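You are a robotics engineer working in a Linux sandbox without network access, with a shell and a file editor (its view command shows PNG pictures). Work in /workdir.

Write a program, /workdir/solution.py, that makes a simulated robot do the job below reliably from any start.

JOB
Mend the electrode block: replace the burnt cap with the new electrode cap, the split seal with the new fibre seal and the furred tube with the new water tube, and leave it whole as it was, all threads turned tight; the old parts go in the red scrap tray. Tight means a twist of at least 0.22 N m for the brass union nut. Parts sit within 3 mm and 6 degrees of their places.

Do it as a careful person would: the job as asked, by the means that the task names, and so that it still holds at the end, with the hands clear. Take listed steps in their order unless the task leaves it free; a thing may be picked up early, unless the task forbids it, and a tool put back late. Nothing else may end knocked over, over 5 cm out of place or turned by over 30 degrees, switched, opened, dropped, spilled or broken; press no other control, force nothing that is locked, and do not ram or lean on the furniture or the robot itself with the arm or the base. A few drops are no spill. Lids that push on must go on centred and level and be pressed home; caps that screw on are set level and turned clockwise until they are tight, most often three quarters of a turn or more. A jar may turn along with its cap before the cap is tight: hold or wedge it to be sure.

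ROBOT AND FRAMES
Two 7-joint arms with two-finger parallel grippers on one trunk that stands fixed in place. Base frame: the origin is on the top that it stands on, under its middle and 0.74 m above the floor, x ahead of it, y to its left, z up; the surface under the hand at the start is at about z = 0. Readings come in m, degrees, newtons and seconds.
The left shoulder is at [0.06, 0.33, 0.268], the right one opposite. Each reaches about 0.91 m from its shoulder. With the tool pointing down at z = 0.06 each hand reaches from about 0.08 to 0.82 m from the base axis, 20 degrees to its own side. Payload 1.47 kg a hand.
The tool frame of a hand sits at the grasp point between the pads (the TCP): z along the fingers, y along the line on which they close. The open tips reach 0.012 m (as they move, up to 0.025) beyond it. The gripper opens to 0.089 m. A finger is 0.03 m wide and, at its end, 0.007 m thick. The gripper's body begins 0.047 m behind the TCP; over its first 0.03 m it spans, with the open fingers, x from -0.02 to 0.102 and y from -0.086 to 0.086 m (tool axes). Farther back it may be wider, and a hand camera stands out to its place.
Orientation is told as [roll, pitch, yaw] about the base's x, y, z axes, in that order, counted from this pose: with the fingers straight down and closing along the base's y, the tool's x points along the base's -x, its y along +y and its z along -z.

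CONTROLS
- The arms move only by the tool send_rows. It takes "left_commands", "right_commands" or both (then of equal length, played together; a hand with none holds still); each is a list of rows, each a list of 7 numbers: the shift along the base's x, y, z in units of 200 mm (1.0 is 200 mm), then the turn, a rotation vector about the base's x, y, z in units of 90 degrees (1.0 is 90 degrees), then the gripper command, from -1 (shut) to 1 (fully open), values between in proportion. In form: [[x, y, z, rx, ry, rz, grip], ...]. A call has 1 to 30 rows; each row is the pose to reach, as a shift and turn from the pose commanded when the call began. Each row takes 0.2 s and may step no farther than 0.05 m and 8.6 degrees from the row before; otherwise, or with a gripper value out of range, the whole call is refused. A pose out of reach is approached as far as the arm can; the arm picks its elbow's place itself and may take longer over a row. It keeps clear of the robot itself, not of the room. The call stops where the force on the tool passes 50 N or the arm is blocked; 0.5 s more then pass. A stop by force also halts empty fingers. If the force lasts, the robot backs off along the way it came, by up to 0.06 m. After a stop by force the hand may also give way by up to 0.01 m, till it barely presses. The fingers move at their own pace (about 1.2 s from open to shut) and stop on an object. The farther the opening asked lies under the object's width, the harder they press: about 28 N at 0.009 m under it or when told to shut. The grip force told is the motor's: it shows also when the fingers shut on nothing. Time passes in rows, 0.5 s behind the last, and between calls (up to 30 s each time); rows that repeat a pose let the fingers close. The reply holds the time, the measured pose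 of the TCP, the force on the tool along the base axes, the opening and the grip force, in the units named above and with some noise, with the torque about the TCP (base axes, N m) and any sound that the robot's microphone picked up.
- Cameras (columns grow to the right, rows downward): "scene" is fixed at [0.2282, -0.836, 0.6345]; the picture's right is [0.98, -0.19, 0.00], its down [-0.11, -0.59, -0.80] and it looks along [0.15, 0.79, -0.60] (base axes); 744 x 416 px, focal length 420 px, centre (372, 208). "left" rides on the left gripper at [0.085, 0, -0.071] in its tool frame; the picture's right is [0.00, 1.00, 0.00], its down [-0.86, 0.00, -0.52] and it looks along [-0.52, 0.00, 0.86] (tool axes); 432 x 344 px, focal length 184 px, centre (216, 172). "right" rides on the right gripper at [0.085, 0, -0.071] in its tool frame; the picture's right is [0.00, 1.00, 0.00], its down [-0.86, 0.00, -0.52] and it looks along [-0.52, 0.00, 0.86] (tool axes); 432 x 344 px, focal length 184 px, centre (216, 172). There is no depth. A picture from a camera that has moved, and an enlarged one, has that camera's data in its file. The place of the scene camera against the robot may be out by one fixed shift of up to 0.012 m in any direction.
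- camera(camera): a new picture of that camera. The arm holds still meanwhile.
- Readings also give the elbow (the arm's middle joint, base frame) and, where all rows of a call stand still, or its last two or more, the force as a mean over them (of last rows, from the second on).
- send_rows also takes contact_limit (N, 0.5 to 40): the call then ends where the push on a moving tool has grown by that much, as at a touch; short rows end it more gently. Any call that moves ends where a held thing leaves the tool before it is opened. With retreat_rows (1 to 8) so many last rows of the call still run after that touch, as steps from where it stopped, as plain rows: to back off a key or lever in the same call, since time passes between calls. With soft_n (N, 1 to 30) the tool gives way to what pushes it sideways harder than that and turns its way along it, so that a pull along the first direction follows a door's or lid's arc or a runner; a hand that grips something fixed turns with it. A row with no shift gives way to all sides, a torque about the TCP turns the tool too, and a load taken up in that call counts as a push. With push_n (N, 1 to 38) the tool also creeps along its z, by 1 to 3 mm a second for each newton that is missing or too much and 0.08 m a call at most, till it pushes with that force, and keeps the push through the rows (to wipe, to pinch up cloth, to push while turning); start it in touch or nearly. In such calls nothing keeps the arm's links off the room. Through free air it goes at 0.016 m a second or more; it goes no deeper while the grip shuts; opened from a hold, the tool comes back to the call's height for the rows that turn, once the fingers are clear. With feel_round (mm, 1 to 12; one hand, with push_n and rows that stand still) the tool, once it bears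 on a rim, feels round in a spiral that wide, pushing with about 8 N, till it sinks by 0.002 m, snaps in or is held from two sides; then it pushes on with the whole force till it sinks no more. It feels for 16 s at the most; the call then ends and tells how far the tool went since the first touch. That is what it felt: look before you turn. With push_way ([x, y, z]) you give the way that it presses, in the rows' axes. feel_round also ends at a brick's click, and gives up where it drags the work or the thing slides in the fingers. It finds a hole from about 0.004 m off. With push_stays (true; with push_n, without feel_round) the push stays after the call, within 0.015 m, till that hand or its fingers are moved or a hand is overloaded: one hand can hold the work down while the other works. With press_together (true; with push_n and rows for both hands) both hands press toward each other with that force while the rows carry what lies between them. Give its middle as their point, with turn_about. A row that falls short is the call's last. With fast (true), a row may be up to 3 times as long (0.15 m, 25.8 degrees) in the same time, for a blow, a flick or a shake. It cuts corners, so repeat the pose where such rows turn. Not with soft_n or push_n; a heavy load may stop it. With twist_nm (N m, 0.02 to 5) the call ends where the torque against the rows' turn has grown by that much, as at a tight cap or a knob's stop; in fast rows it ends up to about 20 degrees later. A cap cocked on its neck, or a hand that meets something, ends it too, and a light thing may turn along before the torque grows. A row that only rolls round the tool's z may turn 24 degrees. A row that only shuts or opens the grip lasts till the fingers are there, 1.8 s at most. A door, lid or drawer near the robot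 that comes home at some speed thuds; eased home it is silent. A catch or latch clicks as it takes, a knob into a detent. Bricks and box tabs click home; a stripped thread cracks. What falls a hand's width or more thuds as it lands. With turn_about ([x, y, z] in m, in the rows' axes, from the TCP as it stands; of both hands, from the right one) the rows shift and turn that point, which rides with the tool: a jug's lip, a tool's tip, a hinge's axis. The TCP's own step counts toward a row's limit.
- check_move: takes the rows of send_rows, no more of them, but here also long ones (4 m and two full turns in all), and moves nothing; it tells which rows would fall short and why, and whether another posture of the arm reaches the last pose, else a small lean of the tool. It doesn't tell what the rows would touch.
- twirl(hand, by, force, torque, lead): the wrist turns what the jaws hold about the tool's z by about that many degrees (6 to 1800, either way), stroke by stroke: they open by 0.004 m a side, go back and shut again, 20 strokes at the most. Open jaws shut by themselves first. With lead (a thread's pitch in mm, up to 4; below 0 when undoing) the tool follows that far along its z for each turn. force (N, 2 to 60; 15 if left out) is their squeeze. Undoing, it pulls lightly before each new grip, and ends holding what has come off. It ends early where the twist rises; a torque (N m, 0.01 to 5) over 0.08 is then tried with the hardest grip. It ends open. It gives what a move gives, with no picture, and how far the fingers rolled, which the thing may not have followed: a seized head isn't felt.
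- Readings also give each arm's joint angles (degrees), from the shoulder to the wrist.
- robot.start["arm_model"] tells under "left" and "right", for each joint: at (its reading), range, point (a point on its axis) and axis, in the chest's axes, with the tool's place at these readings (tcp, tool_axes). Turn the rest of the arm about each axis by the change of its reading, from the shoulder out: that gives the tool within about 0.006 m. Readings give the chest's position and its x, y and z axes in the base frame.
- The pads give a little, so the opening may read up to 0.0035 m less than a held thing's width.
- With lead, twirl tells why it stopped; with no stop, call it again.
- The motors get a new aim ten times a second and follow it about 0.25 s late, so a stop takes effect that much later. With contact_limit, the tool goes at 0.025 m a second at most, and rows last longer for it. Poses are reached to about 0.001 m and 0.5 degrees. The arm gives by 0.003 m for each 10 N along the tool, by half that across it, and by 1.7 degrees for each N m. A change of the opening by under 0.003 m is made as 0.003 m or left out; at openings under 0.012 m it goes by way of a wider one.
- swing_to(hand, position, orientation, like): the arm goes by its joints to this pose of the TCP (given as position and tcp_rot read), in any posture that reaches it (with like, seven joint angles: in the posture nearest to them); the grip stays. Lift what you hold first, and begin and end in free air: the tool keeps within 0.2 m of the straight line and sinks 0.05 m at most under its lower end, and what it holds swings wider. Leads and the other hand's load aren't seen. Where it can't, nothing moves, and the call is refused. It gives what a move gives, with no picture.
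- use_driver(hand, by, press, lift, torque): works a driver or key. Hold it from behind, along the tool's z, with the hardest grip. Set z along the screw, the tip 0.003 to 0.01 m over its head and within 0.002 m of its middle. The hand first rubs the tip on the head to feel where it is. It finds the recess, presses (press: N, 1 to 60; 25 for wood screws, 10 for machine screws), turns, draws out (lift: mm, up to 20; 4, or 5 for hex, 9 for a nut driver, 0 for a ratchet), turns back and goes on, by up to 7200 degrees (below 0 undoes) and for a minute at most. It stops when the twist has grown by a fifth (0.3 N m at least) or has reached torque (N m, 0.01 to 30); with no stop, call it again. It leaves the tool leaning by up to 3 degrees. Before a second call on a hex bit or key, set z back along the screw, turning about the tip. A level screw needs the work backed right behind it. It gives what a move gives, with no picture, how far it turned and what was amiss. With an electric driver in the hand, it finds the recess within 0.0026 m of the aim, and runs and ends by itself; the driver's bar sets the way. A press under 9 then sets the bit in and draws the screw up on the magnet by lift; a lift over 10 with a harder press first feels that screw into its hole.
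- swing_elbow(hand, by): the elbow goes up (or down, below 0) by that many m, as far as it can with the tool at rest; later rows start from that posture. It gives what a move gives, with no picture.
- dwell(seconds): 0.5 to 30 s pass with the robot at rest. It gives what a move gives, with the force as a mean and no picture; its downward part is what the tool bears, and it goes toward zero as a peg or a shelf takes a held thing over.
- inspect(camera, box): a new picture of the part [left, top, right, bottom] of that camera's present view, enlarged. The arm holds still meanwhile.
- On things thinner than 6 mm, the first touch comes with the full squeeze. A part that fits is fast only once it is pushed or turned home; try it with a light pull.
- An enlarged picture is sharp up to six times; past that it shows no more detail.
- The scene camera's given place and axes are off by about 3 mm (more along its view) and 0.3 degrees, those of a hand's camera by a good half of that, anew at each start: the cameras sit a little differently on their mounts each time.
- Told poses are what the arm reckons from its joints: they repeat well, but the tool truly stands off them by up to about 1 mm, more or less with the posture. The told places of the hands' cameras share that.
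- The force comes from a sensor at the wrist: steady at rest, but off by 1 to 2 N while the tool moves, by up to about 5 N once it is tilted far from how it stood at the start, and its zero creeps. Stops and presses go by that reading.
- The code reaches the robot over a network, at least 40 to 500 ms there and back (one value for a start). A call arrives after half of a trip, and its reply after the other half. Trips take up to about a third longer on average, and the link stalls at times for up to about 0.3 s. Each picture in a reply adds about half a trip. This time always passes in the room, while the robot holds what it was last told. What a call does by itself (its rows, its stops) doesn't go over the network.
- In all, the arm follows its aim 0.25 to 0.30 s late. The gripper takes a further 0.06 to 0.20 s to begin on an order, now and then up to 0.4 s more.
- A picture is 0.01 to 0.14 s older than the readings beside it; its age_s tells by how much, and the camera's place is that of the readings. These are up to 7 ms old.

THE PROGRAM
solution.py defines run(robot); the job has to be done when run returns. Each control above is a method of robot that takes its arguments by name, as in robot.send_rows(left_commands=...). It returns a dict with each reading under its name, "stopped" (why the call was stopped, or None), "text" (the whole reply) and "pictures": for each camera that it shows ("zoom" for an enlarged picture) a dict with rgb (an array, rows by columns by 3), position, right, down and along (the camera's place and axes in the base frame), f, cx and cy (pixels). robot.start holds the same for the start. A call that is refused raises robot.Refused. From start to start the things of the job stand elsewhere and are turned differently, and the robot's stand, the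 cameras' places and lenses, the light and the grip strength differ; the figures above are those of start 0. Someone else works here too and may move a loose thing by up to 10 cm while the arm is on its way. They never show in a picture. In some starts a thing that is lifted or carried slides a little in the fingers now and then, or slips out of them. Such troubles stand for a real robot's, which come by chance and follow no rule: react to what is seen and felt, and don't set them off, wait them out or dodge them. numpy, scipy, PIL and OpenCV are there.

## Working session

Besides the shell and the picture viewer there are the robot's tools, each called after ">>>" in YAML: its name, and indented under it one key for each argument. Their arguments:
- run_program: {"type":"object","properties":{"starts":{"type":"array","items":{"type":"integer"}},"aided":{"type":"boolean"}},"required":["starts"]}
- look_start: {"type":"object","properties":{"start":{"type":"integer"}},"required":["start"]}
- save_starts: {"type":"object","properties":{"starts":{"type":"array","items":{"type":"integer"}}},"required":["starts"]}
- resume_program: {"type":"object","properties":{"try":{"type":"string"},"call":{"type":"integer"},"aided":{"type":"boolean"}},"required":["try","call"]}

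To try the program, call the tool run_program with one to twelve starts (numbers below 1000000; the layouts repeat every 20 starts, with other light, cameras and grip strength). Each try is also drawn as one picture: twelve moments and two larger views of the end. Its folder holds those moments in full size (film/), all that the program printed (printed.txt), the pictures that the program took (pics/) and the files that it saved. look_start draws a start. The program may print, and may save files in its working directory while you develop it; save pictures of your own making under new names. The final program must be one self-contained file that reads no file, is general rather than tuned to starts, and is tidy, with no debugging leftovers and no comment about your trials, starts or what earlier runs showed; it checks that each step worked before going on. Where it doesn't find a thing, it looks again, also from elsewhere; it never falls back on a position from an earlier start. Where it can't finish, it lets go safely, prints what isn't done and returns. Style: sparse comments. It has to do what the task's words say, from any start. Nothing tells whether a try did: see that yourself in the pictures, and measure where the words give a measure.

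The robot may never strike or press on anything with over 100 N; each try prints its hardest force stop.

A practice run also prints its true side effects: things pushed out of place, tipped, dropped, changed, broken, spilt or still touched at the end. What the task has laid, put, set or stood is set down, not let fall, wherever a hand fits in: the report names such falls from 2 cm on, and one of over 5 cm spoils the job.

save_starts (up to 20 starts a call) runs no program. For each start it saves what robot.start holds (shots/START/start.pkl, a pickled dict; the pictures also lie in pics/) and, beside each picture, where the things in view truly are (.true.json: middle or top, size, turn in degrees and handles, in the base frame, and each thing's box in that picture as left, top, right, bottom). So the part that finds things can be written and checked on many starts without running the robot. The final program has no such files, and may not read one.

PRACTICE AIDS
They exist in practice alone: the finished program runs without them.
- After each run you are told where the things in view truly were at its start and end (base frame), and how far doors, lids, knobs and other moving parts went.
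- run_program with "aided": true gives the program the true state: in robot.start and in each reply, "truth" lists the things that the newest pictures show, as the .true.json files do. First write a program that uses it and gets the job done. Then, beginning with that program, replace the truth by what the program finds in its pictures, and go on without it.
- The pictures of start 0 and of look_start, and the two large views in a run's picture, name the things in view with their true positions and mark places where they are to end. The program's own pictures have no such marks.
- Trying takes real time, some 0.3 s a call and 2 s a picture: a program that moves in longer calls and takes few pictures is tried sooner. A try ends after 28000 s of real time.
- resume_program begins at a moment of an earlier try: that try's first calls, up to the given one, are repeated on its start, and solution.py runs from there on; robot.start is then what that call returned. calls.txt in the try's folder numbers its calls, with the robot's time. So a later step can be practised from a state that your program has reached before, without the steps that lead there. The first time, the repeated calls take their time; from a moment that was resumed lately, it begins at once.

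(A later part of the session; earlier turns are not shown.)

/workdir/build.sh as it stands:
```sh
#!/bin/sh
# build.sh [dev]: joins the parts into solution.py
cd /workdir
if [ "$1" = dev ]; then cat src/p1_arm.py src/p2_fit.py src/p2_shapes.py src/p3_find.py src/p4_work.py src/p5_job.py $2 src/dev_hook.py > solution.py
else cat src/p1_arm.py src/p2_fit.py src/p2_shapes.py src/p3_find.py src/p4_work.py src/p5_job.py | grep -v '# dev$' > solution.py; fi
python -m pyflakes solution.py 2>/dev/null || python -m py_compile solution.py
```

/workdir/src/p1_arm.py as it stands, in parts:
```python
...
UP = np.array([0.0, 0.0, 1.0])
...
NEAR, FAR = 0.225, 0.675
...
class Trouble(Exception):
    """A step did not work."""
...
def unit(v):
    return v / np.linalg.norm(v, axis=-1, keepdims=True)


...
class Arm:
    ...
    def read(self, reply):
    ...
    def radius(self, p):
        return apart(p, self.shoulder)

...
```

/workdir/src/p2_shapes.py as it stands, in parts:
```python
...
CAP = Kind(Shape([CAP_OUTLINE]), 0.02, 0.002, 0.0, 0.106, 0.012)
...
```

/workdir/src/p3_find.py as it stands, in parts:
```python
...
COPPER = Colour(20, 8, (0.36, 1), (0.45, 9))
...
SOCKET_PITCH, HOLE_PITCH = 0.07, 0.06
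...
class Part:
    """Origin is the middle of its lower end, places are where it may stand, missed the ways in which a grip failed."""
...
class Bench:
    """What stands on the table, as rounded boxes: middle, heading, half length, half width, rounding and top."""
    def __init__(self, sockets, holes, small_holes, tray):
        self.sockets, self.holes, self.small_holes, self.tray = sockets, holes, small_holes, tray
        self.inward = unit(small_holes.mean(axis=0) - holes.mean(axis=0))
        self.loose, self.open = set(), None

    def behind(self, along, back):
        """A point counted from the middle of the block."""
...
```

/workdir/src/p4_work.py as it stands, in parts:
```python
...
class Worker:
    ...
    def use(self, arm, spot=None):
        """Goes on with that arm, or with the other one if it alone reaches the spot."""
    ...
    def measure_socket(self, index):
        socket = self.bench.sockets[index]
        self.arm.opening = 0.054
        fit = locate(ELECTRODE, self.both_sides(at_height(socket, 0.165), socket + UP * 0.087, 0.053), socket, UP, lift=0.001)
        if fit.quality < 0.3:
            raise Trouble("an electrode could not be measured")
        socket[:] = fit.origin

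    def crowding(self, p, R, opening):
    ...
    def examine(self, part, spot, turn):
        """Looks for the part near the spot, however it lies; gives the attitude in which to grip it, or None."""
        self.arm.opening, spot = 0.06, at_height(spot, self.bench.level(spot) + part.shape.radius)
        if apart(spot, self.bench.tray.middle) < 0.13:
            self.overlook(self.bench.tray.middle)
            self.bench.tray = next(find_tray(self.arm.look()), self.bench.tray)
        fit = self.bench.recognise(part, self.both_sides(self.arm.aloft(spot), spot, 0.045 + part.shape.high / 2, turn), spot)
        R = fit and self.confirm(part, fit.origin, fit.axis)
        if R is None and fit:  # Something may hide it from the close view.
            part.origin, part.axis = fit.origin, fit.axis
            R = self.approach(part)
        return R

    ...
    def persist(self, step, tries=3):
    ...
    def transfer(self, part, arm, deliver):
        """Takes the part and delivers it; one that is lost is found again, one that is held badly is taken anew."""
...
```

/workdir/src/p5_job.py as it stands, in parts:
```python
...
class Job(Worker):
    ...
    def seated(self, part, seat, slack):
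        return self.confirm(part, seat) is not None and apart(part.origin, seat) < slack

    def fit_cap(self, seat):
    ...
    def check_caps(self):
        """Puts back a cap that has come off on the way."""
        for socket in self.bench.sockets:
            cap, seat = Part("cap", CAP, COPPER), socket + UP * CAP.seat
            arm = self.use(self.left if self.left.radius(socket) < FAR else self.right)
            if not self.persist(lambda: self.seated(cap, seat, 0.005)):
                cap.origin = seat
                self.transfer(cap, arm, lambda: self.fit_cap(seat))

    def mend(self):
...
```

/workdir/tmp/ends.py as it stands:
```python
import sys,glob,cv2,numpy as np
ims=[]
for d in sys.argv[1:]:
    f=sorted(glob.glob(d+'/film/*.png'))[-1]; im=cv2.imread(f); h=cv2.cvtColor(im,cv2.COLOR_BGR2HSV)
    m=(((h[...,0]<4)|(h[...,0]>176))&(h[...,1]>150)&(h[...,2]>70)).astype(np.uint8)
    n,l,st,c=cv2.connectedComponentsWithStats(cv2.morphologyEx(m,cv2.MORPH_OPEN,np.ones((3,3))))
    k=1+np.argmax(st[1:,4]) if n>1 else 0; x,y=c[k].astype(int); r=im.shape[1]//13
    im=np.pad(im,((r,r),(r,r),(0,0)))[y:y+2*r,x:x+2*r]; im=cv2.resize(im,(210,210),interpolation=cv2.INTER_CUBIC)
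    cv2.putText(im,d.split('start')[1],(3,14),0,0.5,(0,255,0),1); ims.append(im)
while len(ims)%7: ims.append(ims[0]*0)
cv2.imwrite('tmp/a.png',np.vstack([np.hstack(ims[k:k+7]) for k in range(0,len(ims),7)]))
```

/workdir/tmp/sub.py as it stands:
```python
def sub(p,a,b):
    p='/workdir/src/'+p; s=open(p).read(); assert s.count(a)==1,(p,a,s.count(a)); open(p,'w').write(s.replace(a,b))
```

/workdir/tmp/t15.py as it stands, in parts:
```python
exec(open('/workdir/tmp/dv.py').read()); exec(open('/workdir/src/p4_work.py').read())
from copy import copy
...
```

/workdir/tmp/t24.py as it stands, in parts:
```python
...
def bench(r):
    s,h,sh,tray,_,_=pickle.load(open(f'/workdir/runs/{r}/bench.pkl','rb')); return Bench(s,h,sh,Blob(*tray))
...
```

>>> run_program:
  starts: [55,56,57,58,59,60]

```text
start 55: the program ran to its end; ended at 807 s after 396 calls; force stops 0; side effects: none; picture: runs/058_start55/film.png
truly, at the start (base frame, m): electrode shank middle [0.4, -0.095, 0.081], turned -90.0 degrees; fibre seal middle [0.179, 0.122, 0.028], turned -79.0 degrees; electrode shank middle [0.4, -0.165, 0.081], turned -90.0 degrees; water tube middle [0.311, 0.087, 0.032], turned -79.0 degrees; electrode shank middle [0.4, -0.235, 0.081], turned -90.0 degrees; electrode shank middle [0.4, -0.305, 0.081], turned -90.0 degrees; brass union nut middle [0.4, -0.095, 0.065], turned -90.0 degrees; electrode cap middle [0.229, -0.222, 0.011], turned -137.0 degrees; brass union nut middle [0.4, -0.165, 0.065], turned -90.0 degrees; electrode cap middle [0.4, -0.165, 0.117], turned -90.0 degrees; brass union nut middle [0.4, -0.235, 0.065], turned -90.0 degrees; electrode cap middle [0.4, -0.235, 0.117], turned -90.0 degrees; brass union nut middle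 [0.4, -0.305, 0.065], turned -90.0 degrees; electrode cap middle [0.4, -0.305, 0.117], turned -90.0 degrees; burnt cap middle [0.4, -0.095, 0.117], turned -90.0 degrees; scrap tray top [0.36, -0.539, 0.004], turned -113.0 degrees
truly, at the end (base frame, m): electrode shank middle [0.4, -0.095, 0.081], turned -90.0 degrees; fibre seal middle [0.4, -0.165, 0.064], turned -45.0 degrees; electrode shank middle [0.4, -0.165, 0.081], turned -100.0 degrees; electrode shank middle [0.4, -0.235, 0.081], turned -92.0 degrees; electrode shank middle [0.4, -0.305, 0.081], turned -90.0 degrees; brass union nut middle [0.4, -0.095, 0.065], turned -90.0 degrees; electrode cap middle [0.4, -0.095, 0.117], turned 20.0 degrees; brass union nut middle [0.4, -0.165, 0.065], turned 145.0 degrees; electrode cap middle [0.4, -0.165, 0.117], turned -100.0 degrees; brass union nut middle [0.4, -0.235, 0.065], turned 151.0 degrees; electrode cap middle [0.4, -0.235, 0.117], turned -92.0 degrees; brass union nut middle [0.4, -0.305, 0.065], turned -90.0 degrees; electrode cap middle [0.4, -0.305, 0.117], turned -90.0 degrees; burnt cap middle [0.358, -0.577, 0.015], turned 140.0 degrees; split seal middle [0.38, -0.527, 0.006], turned 78.0 degrees; furred tube middle [0.329, -0.547, 0.03], turned -150.0 degrees
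The block is mended.

start 56: the program ran to its end; ended at 765 s after 397 calls; force stops 0; side effects: none; picture: runs/058_start56/film.png
truly, at the start (base frame, m): electrode shank middle [0.4, -0.095, 0.081], turned -90.0 degrees; fibre seal middle [0.218, 0.211, 0.028], turned -110.0 degrees; electrode shank middle [0.4, -0.165, 0.081], turned -90.0 degrees; water tube middle [0.313, 0.113, 0.032], turned -110.0 degrees; electrode shank middle [0.4, -0.235, 0.081], turned -90.0 degrees; electrode shank middle [0.4, -0.305, 0.081], turned -90.0 degrees; brass union nut middle [0.4, -0.095, 0.065], turned -90.0 degrees; electrode cap middle [0.49, -0.064, 0.011], turned 92.0 degrees; brass union nut middle [0.4, -0.165, 0.065], turned -90.0 degrees; electrode cap middle [0.4, -0.165, 0.117], turned -90.0 degrees; brass union nut middle [0.4, -0.235, 0.065], turned -90.0 degrees; electrode cap middle [0.4, -0.235, 0.117], turned -90.0 degrees; brass union nut middle [0.4, -0.305, 0.065], turned -90.0 degrees; electrode cap middle [0.4, -0.305, 0.117], turned -90.0 degrees; burnt cap middle [0.4, -0.095, 0.117], turned -90.0 degrees; scrap tray top [0.227, -0.429, 0.004], turned -124.0 degrees
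truly, at the end (base frame, m): electrode shank middle [0.4, -0.095, 0.081], turned -90.0 degrees; fibre seal middle [0.4, -0.165, 0.064], turned 146.0 degrees; electrode shank middle [0.4, -0.165, 0.081], turned -98.0 degrees; electrode shank middle [0.4, -0.235, 0.081], turned -94.0 degrees; electrode shank middle [0.4, -0.305, 0.081], turned -90.0 degrees; brass union nut middle [0.4, -0.095, 0.065], turned -90.0 degrees; electrode cap middle [0.4, -0.095, 0.118], turned 117.0 degrees; brass union nut middle [0.4, -0.165, 0.065], turned 149.0 degrees; electrode cap middle [0.4, -0.165, 0.117], turned -98.0 degrees; brass union nut middle [0.4, -0.235, 0.065], turned 153.0 degrees; electrode cap middle [0.4, -0.235, 0.117], turned -94.0 degrees; brass union nut middle [0.4, -0.305, 0.065], turned -90.0 degrees; electrode cap middle [0.4, -0.305, 0.117], turned -90.0 degrees; burnt cap middle [0.261, -0.41, 0.015], turned -136.0 degrees; split seal middle [0.222, -0.469, 0.006], turned 74.0 degrees; scrap tray top [0.227, -0.43, 0.004], turned -124.0 degrees
The block is mended.

start 57: the program ran to its end; ended at 712 s after 386 calls; force stops 0; side effects: none; picture: runs/058_start57/film.png
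truly, at the start (base frame, m): electrode shank middle [0.4, 0.205, 0.081], turned -90.0 degrees; fibre seal middle [0.306, 0.448, 0.028], turned -78.0 degrees; electrode shank middle [0.4, 0.135, 0.081], turned -90.0 degrees; water tube middle [0.438, 0.414, 0.032], turned -78.0 degrees; electrode shank middle [0.4, 0.065, 0.081], turned -90.0 degrees; electrode shank middle [0.4, -0.005, 0.081], turned -90.0 degrees; brass union nut middle [0.4, 0.205, 0.065], turned -90.0 degrees; electrode cap middle [0.568, 0.096, 0.011], turned -82.0 degrees; brass union nut middle [0.4, 0.135, 0.065], turned -90.0 degrees; electrode cap middle [0.4, 0.135, 0.117], turned -90.0 degrees; brass union nut middle [0.4, 0.065, 0.065], turned -90.0 degrees; electrode cap middle [0.4, 0.065, 0.117], turned -90.0 degrees; brass union nut middle [0.4, -0.005, 0.065], turned -90.0 degrees; electrode cap middle [0.4, -0.005, 0.117], turned -90.0 degrees; burnt cap middle [0.4, 0.205, 0.117], turned -90.0 degrees; scrap tray top [0.226, -0.218, 0.004], turned -58.0 degrees
truly, at the end (base frame, m): electrode shank middle [0.4, 0.205, 0.081], turned -90.0 degrees; fibre seal middle [0.4, 0.134, 0.064], turned 134.0 degrees; electrode shank middle [0.4, 0.135, 0.081], turned -99.0 degrees; water tube middle [0.4, 0.065, 0.056], turned -124.0 degrees; electrode shank middle [0.401, 0.064, 0.081], turned -91.0 degrees; electrode shank middle [0.4, -0.005, 0.081], turned -90.0 degrees; brass union nut middle [0.4, 0.205, 0.065], turned -90.0 degrees; electrode cap middle [0.4, 0.205, 0.117], turned -64.0 degrees; brass union nut middle [0.4, 0.135, 0.065], turned 124.0 degrees; electrode cap middle [0.4, 0.135, 0.117], turned -99.0 degrees; brass union nut middle [0.4, 0.065, 0.065],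 turned 131.0 degrees; electrode cap middle [0.401, 0.064, 0.117], turned -91.0 degrees; brass union nut middle [0.4, -0.005, 0.065], turned -90.0 degrees; electrode cap middle [0.4, -0.005, 0.117], turned -90.0 degrees; burnt cap middle [0.222, -0.179, 0.015], turned 165.0 degrees; split seal middle [0.261, -0.238, 0.006], turned -65.0 degrees
The block is mended.

start 58: the program ran to its end; ended at 783 s after 427 calls; force stops 0; side effects: none; picture: runs/058_start58/film.png
truly, at the start (base frame, m): electrode shank middle [0.4, 0.055, 0.081], turned -90.0 degrees; fibre seal middle [0.318, 0.276, 0.028], turned -74.0 degrees; electrode shank middle [0.4, -0.015, 0.081], turned -90.0 degrees; water tube middle [0.452, 0.253, 0.032], turned -74.0 degrees; electrode shank middle [0.4, -0.085, 0.081], turned -90.0 degrees; electrode shank middle [0.4, -0.155, 0.081], turned -90.0 degrees; brass union nut middle [0.4, 0.055, 0.065], turned -90.0 degrees; electrode cap middle [0.29, 0.096, 0.011], turned 98.0 degrees; brass union nut middle [0.4, -0.015, 0.065], turned -90.0 degrees; electrode cap middle [0.4, -0.015, 0.117], turned -90.0 degrees; brass union nut middle [0.4, -0.085, 0.065], turned -90.0 degrees; electrode cap middle [0.4, -0.085, 0.117], turned -90.0 degrees; brass union nut middle [0.4, -0.155, 0.065], turned -90.0 degrees; electrode cap middle [0.4, -0.155, 0.117], turned -90.0 degrees; burnt cap middle [0.4, 0.055, 0.117], turned -90.0 degrees; scrap tray top [0.221, -0.124, 0.004], turned -105.0 degrees
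truly, at the end (base frame, m): electrode shank middle [0.4, 0.055, 0.081], turned -90.0 degrees; fibre seal middle [0.4, -0.016, 0.064], turned 131.0 degrees; electrode shank middle [0.4, -0.016, 0.081], turned -98.0 degrees; water tube middle [0.4, -0.085, 0.056], turned -76.0 degrees; electrode shank middle [0.4, -0.085, 0.081], turned -99.0 degrees; electrode shank middle [0.4, -0.155, 0.081], turned -90.0 degrees; brass union nut middle [0.4, 0.055, 0.065], turned -90.0 degrees; electrode cap middle [0.4, 0.055, 0.117], turned 103.0 degrees; brass union nut middle [0.4, -0.015, 0.065], turned 134.0 degrees; electrode cap middle [0.4, -0.016, 0.117], turned -98.0 degrees; brass union nut middle [0.4, -0.085, 0.065], turned 131.0 degrees; electrode cap middle [0.4, -0.085, 0.117], turned -99.0 degrees; brass union nut middle [0.4, -0.155, 0.065], turned -90.0 degrees; electrode cap middle [0.4, -0.155, 0.117], turned -90.0 degrees; burnt cap middle [0.245, -0.092, 0.015], turned -137.0 degrees; split seal middle [0.229, -0.147, 0.006], turned -92.0 degrees
[392s c216 p51] NOTE slid shank [-0.05  0.05 -0.16] [-0.39 -0.11] 0.44
The block is mended.

start 59: the program ran to its end; ended at 2578 s after 1155 calls; force stops 0; side effects: none; picture: runs/058_start59/film.png
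truly, at the start (base frame, m): electrode shank middle [0.4, 0.055, 0.081], turned -90.0 degrees; fibre seal middle [0.339, 0.311, 0.028], turned -99.0 degrees; electrode shank middle [0.4, -0.015, 0.081], turned -90.0 degrees; water tube middle [0.45, 0.233, 0.032], turned -99.0 degrees; electrode shank middle [0.4, -0.085, 0.081], turned -90.0 degrees; electrode shank middle [0.4, -0.155, 0.081], turned -90.0 degrees; brass union nut middle [0.4, 0.055, 0.065], turned -90.0 degrees; electrode cap middle [0.103, 0.187, 0.011], turned -3.0 degrees; brass union nut middle [0.4, -0.015, 0.065], turned -90.0 degrees; electrode cap middle [0.4, -0.015, 0.117], turned -90.0 degrees; brass union nut middle [0.4, -0.085, 0.065], turned -90.0 degrees; electrode cap middle [0.4, -0.085, 0.117], turned -90.0 degrees; brass union nut middle [0.4, -0.155, 0.065], turned -90.0 degrees; electrode cap middle [0.4, -0.155, 0.117], turned -90.0 degrees; burnt cap middle [0.4, 0.055, 0.117], turned -90.0 degrees; scrap tray top [0.304, -0.395, 0.004], turned -77.0 degrees
truly, at the end (base frame, m): electrode shank middle [0.4, 0.055, 0.081], turned -90.0 degrees; electrode shank middle [0.4, -0.016, 0.081], turned -95.0 degrees; electrode shank middle [0.4, -0.085, 0.081], turned -93.0 degrees; electrode shank middle [0.4, -0.155, 0.081], turned -90.0 degrees; brass union nut middle [0.4, 0.055, 0.065], turned -90.0 degrees; electrode cap middle [0.4, 0.055, 0.117], turned -43.0 degrees; brass union nut middle [0.4, -0.015, 0.065], turned 132.0 degrees; electrode cap middle [0.4, -0.016, 0.117], turned -95.0 degrees; brass union nut middle [0.4, -0.085, 0.065], turned 141.0 degrees; electrode cap middle [0.4, -0.085, 0.117], turned -93.0 degrees; brass union nut middle [0.4,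 -0.155, 0.065], turned -90.0 degrees; electrode cap middle [0.4, -0.155, 0.117], turned -90.0 degrees; burnt cap middle [0.328, -0.425, 0.015], turned 162.0 degrees; split seal middle [0.314, -0.37, 0.006], turned 117.0 degrees; furred tube middle [0.285, -0.415, 0.03], turned -132.0 degrees; scrap tray top [0.304, -0.395, 0.004], turned -77.0 degrees
Trying again: the new cap was not between the fingers.
[185s c85 p27] NOTE short [-19.4 149.8 178.1] [390.94  51.36 163.49] [109.4 -30.4   5.3 151.8   0.9  82.9  -4.5]
Trying again: the cap was not between the fingers.
Trying again: the cap was not between the fingers.
[1868s c839 p232] NOTE rake cap [ 386.11 -180.14   63.73] [-0.26 -0.97  0.  ] [-1.  0.  0.] [ 375.3 -186.8   51.7] [1.6 0.7 0.4]
[1876s c843 p232] NOTE rake cap [ 386.11 -180.14   63.73] [-0.26 -0.97  0.  ] [-1.  0.  0.] [ 369.8 -186.8   50.1] [1.4 0.6 0.6]
[1884s c847 p232] NOTE rake cap [ 386.11 -180.14   63.73] [-0.26 -0.97  0.  ] [-1.  0.  0.] [ 357.4 -186.3   50.9] [1.7 0.6 0.2]
Trying again: the cap lay too close to a wall.
Stopped: the cap was not found.

start 60: the program ran to its end; ended at 791 s after 384 calls; force stops 0; side effects: none; picture: runs/058_start60/film.png
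truly, at the start (base frame, m): electrode shank middle [0.35, 0.005, 0.081], turned -90.0 degrees; fibre seal middle [0.266, 0.318, 0.028], turned -116.0 degrees; electrode shank middle [0.35, -0.065, 0.081], turned -90.0 degrees; water tube middle [0.35, 0.211, 0.032], turned -116.0 degrees; electrode shank middle [0.35, -0.135, 0.081], turned -90.0 degrees; electrode shank middle [0.35, -0.205, 0.081], turned -90.0 degrees; brass union nut middle [0.35, 0.005, 0.065], turned -90.0 degrees; electrode cap middle [0.211, 0.051, 0.011], turned -7.0 degrees; brass union nut middle [0.35, -0.065, 0.065], turned -90.0 degrees; electrode cap middle [0.35, -0.065, 0.117], turned -90.0 degrees; brass union nut middle [0.35, -0.135, 0.065], turned -90.0 degrees; electrode cap middle [0.35, -0.135, 0.117], turned -90.0 degrees; brass union nut middle [0.35, -0.205, 0.065], turned -90.0 degrees; electrode cap middle [0.35, -0.205, 0.117], turned -90.0 degrees; burnt cap middle [0.35, 0.005, 0.117], turned -90.0 degrees; scrap tray top [0.257, -0.368, 0.004], turned -117.0 degrees
truly, at the end (base frame, m): electrode shank middle [0.35, 0.005, 0.081], turned -90.0 degrees; fibre seal middle [0.35, -0.065, 0.064], turned 137.0 degrees; electrode shank middle [0.35, -0.065, 0.081], turned -94.0 degrees; water tube middle [0.35, -0.135, 0.056], turned -127.0 degrees; electrode shank middle [0.35, -0.136, 0.081], turned -91.0 degrees; electrode shank middle [0.35, -0.205, 0.081], turned -90.0 degrees; brass union nut middle [0.35, 0.005, 0.065], turned -90.0 degrees; electrode cap middle [0.35, 0.005, 0.117], turned 3.0 degrees; brass union nut middle [0.35, -0.065, 0.065], turned 142.0 degrees; electrode cap middle [0.35, -0.065, 0.117], turned -94.0 degrees; brass union nut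 middle [0.35, -0.135, 0.065], turned 146.0 degrees; electrode cap middle [0.35, -0.136, 0.117], turned -91.0 degrees; brass union nut middle [0.35, -0.205, 0.065], turned -90.0 degrees; electrode cap middle [0.35, -0.205, 0.117], turned -90.0 degrees; burnt cap middle [0.288, -0.345, 0.015], turned -147.0 degrees; split seal middle [0.263, -0.393, 0.006], turned -106.0 degrees
The block is mended.
```

```bash
cd /workdir && grep -v hyp runs/058_start59/log.txt | grep -n 'twists' ; grep -v hyp runs/058_start59/log.txt | awk '/twists/{c++} c>=2' | head -24 | cut -c1-200; echo; grep -v hyp runs/058_start59/log.txt | sed -n 8,30p | cut -c1-200; sed -n '/^7[0-9] \|^8[0-8] /p' runs/058_start59/moves.txt | cut -c1-230
```

```text
73:[556s c257 p49] twists [0.   0.   0.   0.02 0.02 0.11 0.13 0.21 0.19 0.26 0.29 0.35 0.26 0.29 0.37 0.32 0.31 0.27 0.28 0.24 0.22 0.13 0.1  0.22 0.23]
120:[878s c400 p67] twists [0.   0.   0.   0.08 0.16 0.23 0.24 0.38 0.36 0.37]
[878s c400 p67] twists [0.   0.   0.   0.08 0.16 0.23 0.24 0.38 0.36 0.37]
[883s c403 p68] locate [400.87 -84.82  54.08] off [ 0.21  0.04 -0.1 ] q 0.58
[883s c403 p68]    colour nut 0.63
[886s c405 p69] locate [400.48  54.97 106.57] off [-0.29 -0.19 -0.03] q 0.81
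[886s c405 p69]    colour cap 1.0
[889s c407 p70] locate [401.2  -15.46 106.23] off [ 0.42 -0.64 -0.  ] q 0.78
[889s c407 p70]    colour cap 1.0
[892s c409 p71] locate [400.85 -85.09 106.18] off [ 0.19 -0.23 -0.  ] q 0.84
[892s c409 p71]    colour cap 1.0
[895s c411 p72] locate [ 395.99 -155.65  106.  ] off [ 3.39 -1.03  0.  ] q 0.34
[895s c411 p72]    colour cap 0.98
[902s c415 p74] recognise cap [ 392.6  -154.62   72.  ] (array([ 374.08, -181.48,   49.72]), array([-0.12,  0.07,  0.99]), np.float64(0.6593739021796707))
[919s c422 p77] recognise cap [ 458.37 -121.95   10.  ] None
[938s c431 p80] recognise cap [ 369.59 -113.79   56.  ] (array([363.91, -92.98,  51.41]), array([ 0.95, -0.  ,  0.31]), np.float64(0.6984263139691096))
[955s c439 p83] recognise cap [ 420.   -159.79   56.  ] (array([ 412.93, -190.51,   53.97]), array([0.01, 1.  , 0.09]), np.float64(0.6786792983820564))
[963s c443 p85] recognise cap [ 387.28 -183.08   56.  ] (array([ 377.21, -166.1 ,   48.59]), array([-0.26, -0.07,  0.96]), np.float64(0.6207091265254551))
[972s c447 p87] recognise cap [387.81 -61.44  56.  ] (array([427.11, -49.97,  50.87]), array([-0.99, -0.  ,  0.13]), np.float64(0.6143377092822654))
[979s c451 p89] recognise cap [415.14 -50.75  56.  ] None
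[987s c455 p91] recognise cap [384.26 -32.74  56.  ] None
[1003s c463 p94] recognise cap [ 442.56 -185.48   10.  ] None
[1044s c479 p98] recognise cap [384.07   3.09  56.  ] None
[1052s c483 p100] recognise cap [420.52  62.57  56.  ] (array([420.07,  92.11,  57.67]), array([-0.  , -0.98,  0.19]), np.float64(0.7319822850440052))
[1062s c485 p101] locate [418.21  93.6   57.67] off [-1.85  1.49 -0.  ] q 0.25
[1062s c485 p101]    colour cap 0.99

[82s c35 p12] red 1.0 [ 327.99 -425.28    4.  ]
[106s c48 p16] calibrate left [400.76 -14.86   0.03] [-2.69  0.74  2.31] [0.16 0.24 0.01] 0.69
[112s c52 p18] locate [400.77  55.16   0.6 ] off [-4.06  0.13  0.6 ] q 0.51
[122s c57 p20] recognise new cap [103.83 187.9   10.  ] (array([103.75, 187.25,  -0.35]), array([-0.02, -0.01,  1.  ]), np.float64(0.9017006850998166))
[130s c60 p21] locate [109.77 179.59  -0.36] off [ 6.02 -7.66 -0.01] q 0.0
[130s c60 p21]    colour new cap 0.0
[138s c64 p21] grip new cap 0.0 22.2 [0. 0. 1.] [107.05 -16.84   0.  ]
[148s c69 p23] recognise new cap [103.75 187.25  10.  ] None
[164s c77 p26] recognise new cap [ 13.4  227.65  10.  ] (array([ 15.29, 225.26,  -0.2 ]), array([-0.02,  0.  ,  1.  ]), np.float64(0.903383325101578))
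[173s c80 p27] locate [ 15.09 225.63  -0.29] off [-0.19  0.37 -0.08] q 0.82
[173s c80 p27]    colour new cap 1.0
[180s c83 p27] grip new cap 0.02 28.0 [0. 0. 1.] [ 62.32 -24.63  -0.  ]
[185s c85 p27] send_rows ["left hand out of reach, approached as far as the arm can: row 7 (row 7: the arm would meet the robot's body; short by 0.007 m and 0.0 degrees)"]
[185s c85 p27] NOTE short [-19.4 149.8 178.1] [390.94  51.36 163.49] [109.4 -30.4   5.3 151.8   0.9  82.9  -4.5]
[192s c89 p28] regard new cap was [ 3.16  0.   32.48] [-23.67  -0.  ] seen [ 3.34 -0.29 31.98] [-25.26  -0.05] q [0.97 0.92 0.43 0.43 0.9  0.34]
[200s c94 p28] insert new cap None [ 0.27 -0.11  0.87]
[210s c98 p28] send_rows ['heard: snap']
[210s c98 p28] press [-1.4  1.  23. ] [-0.07  0.44 -0.9 ]
[213s c101 p29] locate [400.81  55.1  106.6 ] off [ 0.04 -0.06 -0.  ] q 0.78
[213s c101 p29]    colour new cap 1.0
[216s c103 p30] locate [501.17 164.    18.13] off [0.17 0.53 0.13] q 1.0
[224s c107 p32] locate [400.78 -14.82   0.24] off [0.02 0.04 0.24] q 0.55
[231s c109 p33] locate [400.91 -14.6   54.09] off [ 0.13  0.22 -0.15] q 0.57
70 152.1 l straighten<travel<overlook<leads swing_elbow {'by': 0.2} -> [118.8 138.6 177.3] [   0.3    0.  -163. ] F [ 0.2 -0.1  0.4] w 0.06 0.1 j [ 58 -61  13 168  12  72  78] 
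71 155.9 l send<follow<travel<overlook (14, ([  8.64, -28.59,  42.7 ])) {} -> [127.9 110.  220.4] [  0.3   0.  107.2] F [0.  0.  0.2] w 0.06 0.0 j [ 81 -52  -7 158  -5  74   5] 
73 159.4 l send<follow<travel<both_sides (9, ([-150.85,   37.91,  -42.4 ])) {} -> [-23.4 148.2 177.8] [ -0.2   0.  155.8] F [0.4 0.  0.4] w 0.06 0.1 j [ 86 -64  25 167  23  76  68] 
74 161.1 l straighten<travel<both_sides<examine swing_elbow {'by': 0.2} -> [-23.3 148.2 177.8] [ -0.3  -0.2 155.7] F [0.3 0.1 0.4] w 0.06 0.1 j [109 -59   5 168   4  71  86] 
76 164.4 l send<roll<both_sides<examine (8, ([ 0., -0.,  0.])) {} -> [-23.7 147.7 178. ] [  0.6   0.4 -24.6] F [ 0.2 -0.1  0.6] w 0.06 0.0 j [154 -69 -34 166 -32  82 -59] 
78 168.5 l straighten<travel<hover<approach swing_elbow {'by': 0.2} -> [-23.6 147.7 177.7] [  0.6   0.2 -24.4] F [0.3 0.3 0.3] w 0.06 0.1 j [131 -60 -16 167 -14  73 -77] 
79 172.9 l send<follow<travel<hover (17, ([ 22.43,  46.19, -98.63])) {} -> [ -1.  194.4  79.6] [ -0.2 -24.8  62.6] F [0.7 0.1 0.9] w 0.0361 0.1 j [110 -29   7 169   2  64  -4] 
81 176.0 l send<follow<move<<genexpr> (6, ([11.18, 21.85, -6.26])) {'contact_limit': 6} -> [ 10.3 216.   72.9] [  0.3 -24.4  61.9] F [ 0.5 -0.4  0.7] w 0.0361 0.0 j [111 -35   5 174   2  65  -5] 
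82 178.7 l send<follow<move<<genexpr> (9, ([ -0.12,   0.25, -42.74])) {'contact_limit': 6} -> [ 10.  216.5  30.5] [ -0.4 -24.4  62.7] F [0.5 0.1 0.8] w 0.0361 0.2 j [110 -23   7 176   2  51  -3] 
83 180.5 l send<jaws<grip<grip (1, ([0., 0., 0.])) {} -> [ 10.  216.4  30.6] [ -0.4 -24.4  62.7] F [ 0.6 -0.3  0.8] w 0.02 28.0 j [110 -23   7 176   2  51  -3] 
84 182.4 l send<follow<move<grip (4, ([ 0.,  0., 20.])) {} -> [ 10.2 216.3  50.9] [ -0.4 -24.3  62.7] F [ 0.9 -0.4  0.5] w 0.02 27.7 j [110 -30   6 176   2  58  -4] 
85 184.9 l send<follow<travel<carry (24, ([ 380.74, -164.94,  112.59])) {} -> [-19.4 149.8 178.1] [ -0.1 -24.5  62.5] F [ 0.6 -0.1  0.2] w 0.02 27.3 j [109 -30   5 152   1  83  -4] 
86 187.0 l send<follow<move<swing (2, ([-1.28, -2.9 , 41.9 ])) {} -> [-19.9 147.  220. ] [ -0.1 -24.6  62.4] F [ 1.1 -0.3  0.9] w 0.02 27.6 j [131 -33 -14 146  -6  91   5] 
87 190.3 l swing<swing_down<travel<carry swing_to {} -> [391.   51.4 229.5] [  0.2 -24.6  21. ] F [ 0.2 -0.3  0.2] w 0.02 27.8 j [ 50 -12   0 134 -29  54 -92] 
88 191.9 l send<follow<swing_down<travel (3, ([ -0.06,  -0.04, -66.01])) {} -> [390.2  51.4 163.8] [ -0.1 -24.3  21.2] F [ 0.5 -0.4  0.6] w 0.02 27.7 j [ 48  -7   0 139 -34  44 -86] 
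```

```bash
cd /workdir && python - <<'E'
exec(open('/workdir/tmp/sub.py').read())
sub('p4_work.py', '''            raise Trouble("an electrode could not be measured")
        socket[:] = fit.origin
''', '''            raise Trouble("an electrode could not be measured")
        self.bench.correct(index, fit.origin)
''')
sub('p3_find.py', '''        self.loose, self.open = set(), None

''', '''        self.loose, self.open, self.measured = set(), None, set()

    def correct(self, index, place):
        """Takes in the measured place of a socket; those not yet measured move into line with it."""
        self.sockets[index] = place
        self.measured.add(index)
        first, last = min(self.measured), max(self.measured)
        if first < last:
            step = unit((self.sockets[last] - self.sockets[first]) * [1, 1, 0]) * SOCKET_PITCH
            for other in {0, 1, 2, 3} - self.measured:
                self.sockets[other] = place + step * (other - index)

''')
sub('p4_work.py', '''        if R is None and fit:  # Something''', '''        if R is None and fit and fit.quality > 0.76:  # Something''')
sub('p5_job.py', '''        for socket in self.bench.sockets:
            cap, seat = Part("cap", CAP, COPPER), socket + UP * CAP.seat
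            arm = self.use(self.left if self.left.radius(socket) < FAR else self.right)
            if not self.persist(lambda: self.seated(cap, seat, 0.005)):
                cap.origin = seat
                self.transfer(cap, arm, lambda: self.fit_cap(seat))
''', '''        for index, socket in enumerate(self.bench.sockets):
            cap = Part("cap", CAP, COPPER)
            arm = self.use(self.left if self.left.radius(socket) < FAR else self.right)
            if self.persist(lambda: self.seated(cap, socket + UP * CAP.seat, 0.005)):
                continue
            self.persist(lambda: self.measure_socket(index))
            if not self.persist(lambda: self.seated(cap, socket + UP * CAP.seat, 0.005)):
                cap.origin = socket + UP * CAP.seat
                self.transfer(cap, arm, lambda: self.fit_cap(socket + UP * CAP.seat))
''')
E
grep -h 'measure\|locate' runs/058_start*/log.txt | awk '{print}' | head -0; for f in runs/058_start*/log.txt; do grep -v 'hyp\|colour' $f | grep locate | tail -4 | sed 's/.*off//' | tr '\n' ' '; echo; done; python tmp/ends.py runs/058_start5[5-9] runs/058_start60
```

```text
 [-0.06 -0.08  0.02] q 0.85  [ 0.23 -0.15  0.04] q 0.74  [ 0.35 -0.31  0.03] q 0.76  [-1.22 -0.67  0.04] q 0.64 
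 [0.65 0.26 0.17] q 0.68  [-0.21  0.22 -0.01] q 0.82  [ 0.1   0.07 -0.01] q 0.8  [2.17 2.07 0.02] q 0.79 
 [-0.02  0.63 -0.03] q 0.67  [-0.21  0.13 -0.06] q 0.72  [ 0.23  0.14 -0.06] q 0.8  [ 1.12 -0.13 -0.06] q 0.76 
 [0.47 0.28 0.01] q 0.74  [ 0.57  0.23 -0.05] q 0.74  [ 0.33  0.25 -0.01] q 0.74  [ 0.88  0.24 -0.03] q 0.77 
 [ 3.39 -1.03  0.  ] q 0.34  [-1.85  1.49 -0.  ] q 0.25  [-1.52 -8.77 -0.  ] q 0.21  [-0.55 -1.96  0.02] q 0.27 
 [ 0.41  0.26 -0.02] q 0.72  [ 0.04 -0.06  0.  ] q 0.78  [ 0.29 -0.58  0.04] q 0.74  [0.14 0.05 0.03] q 0.78 
```

View /workdir/tmp/a.png

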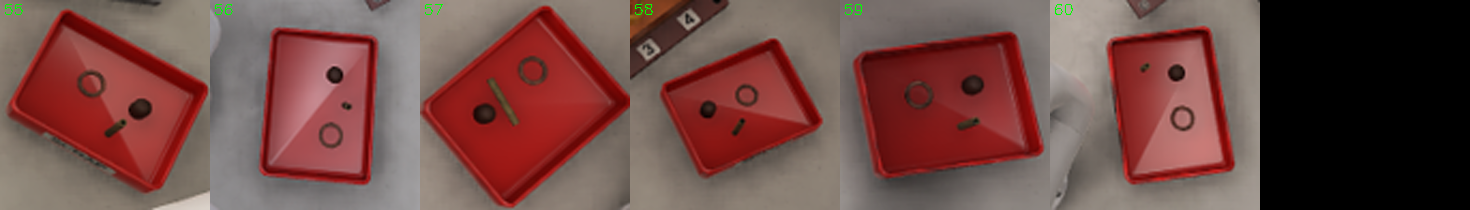

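```bash
cd /workdir
./build.sh dev
```

```text
(no output)
```

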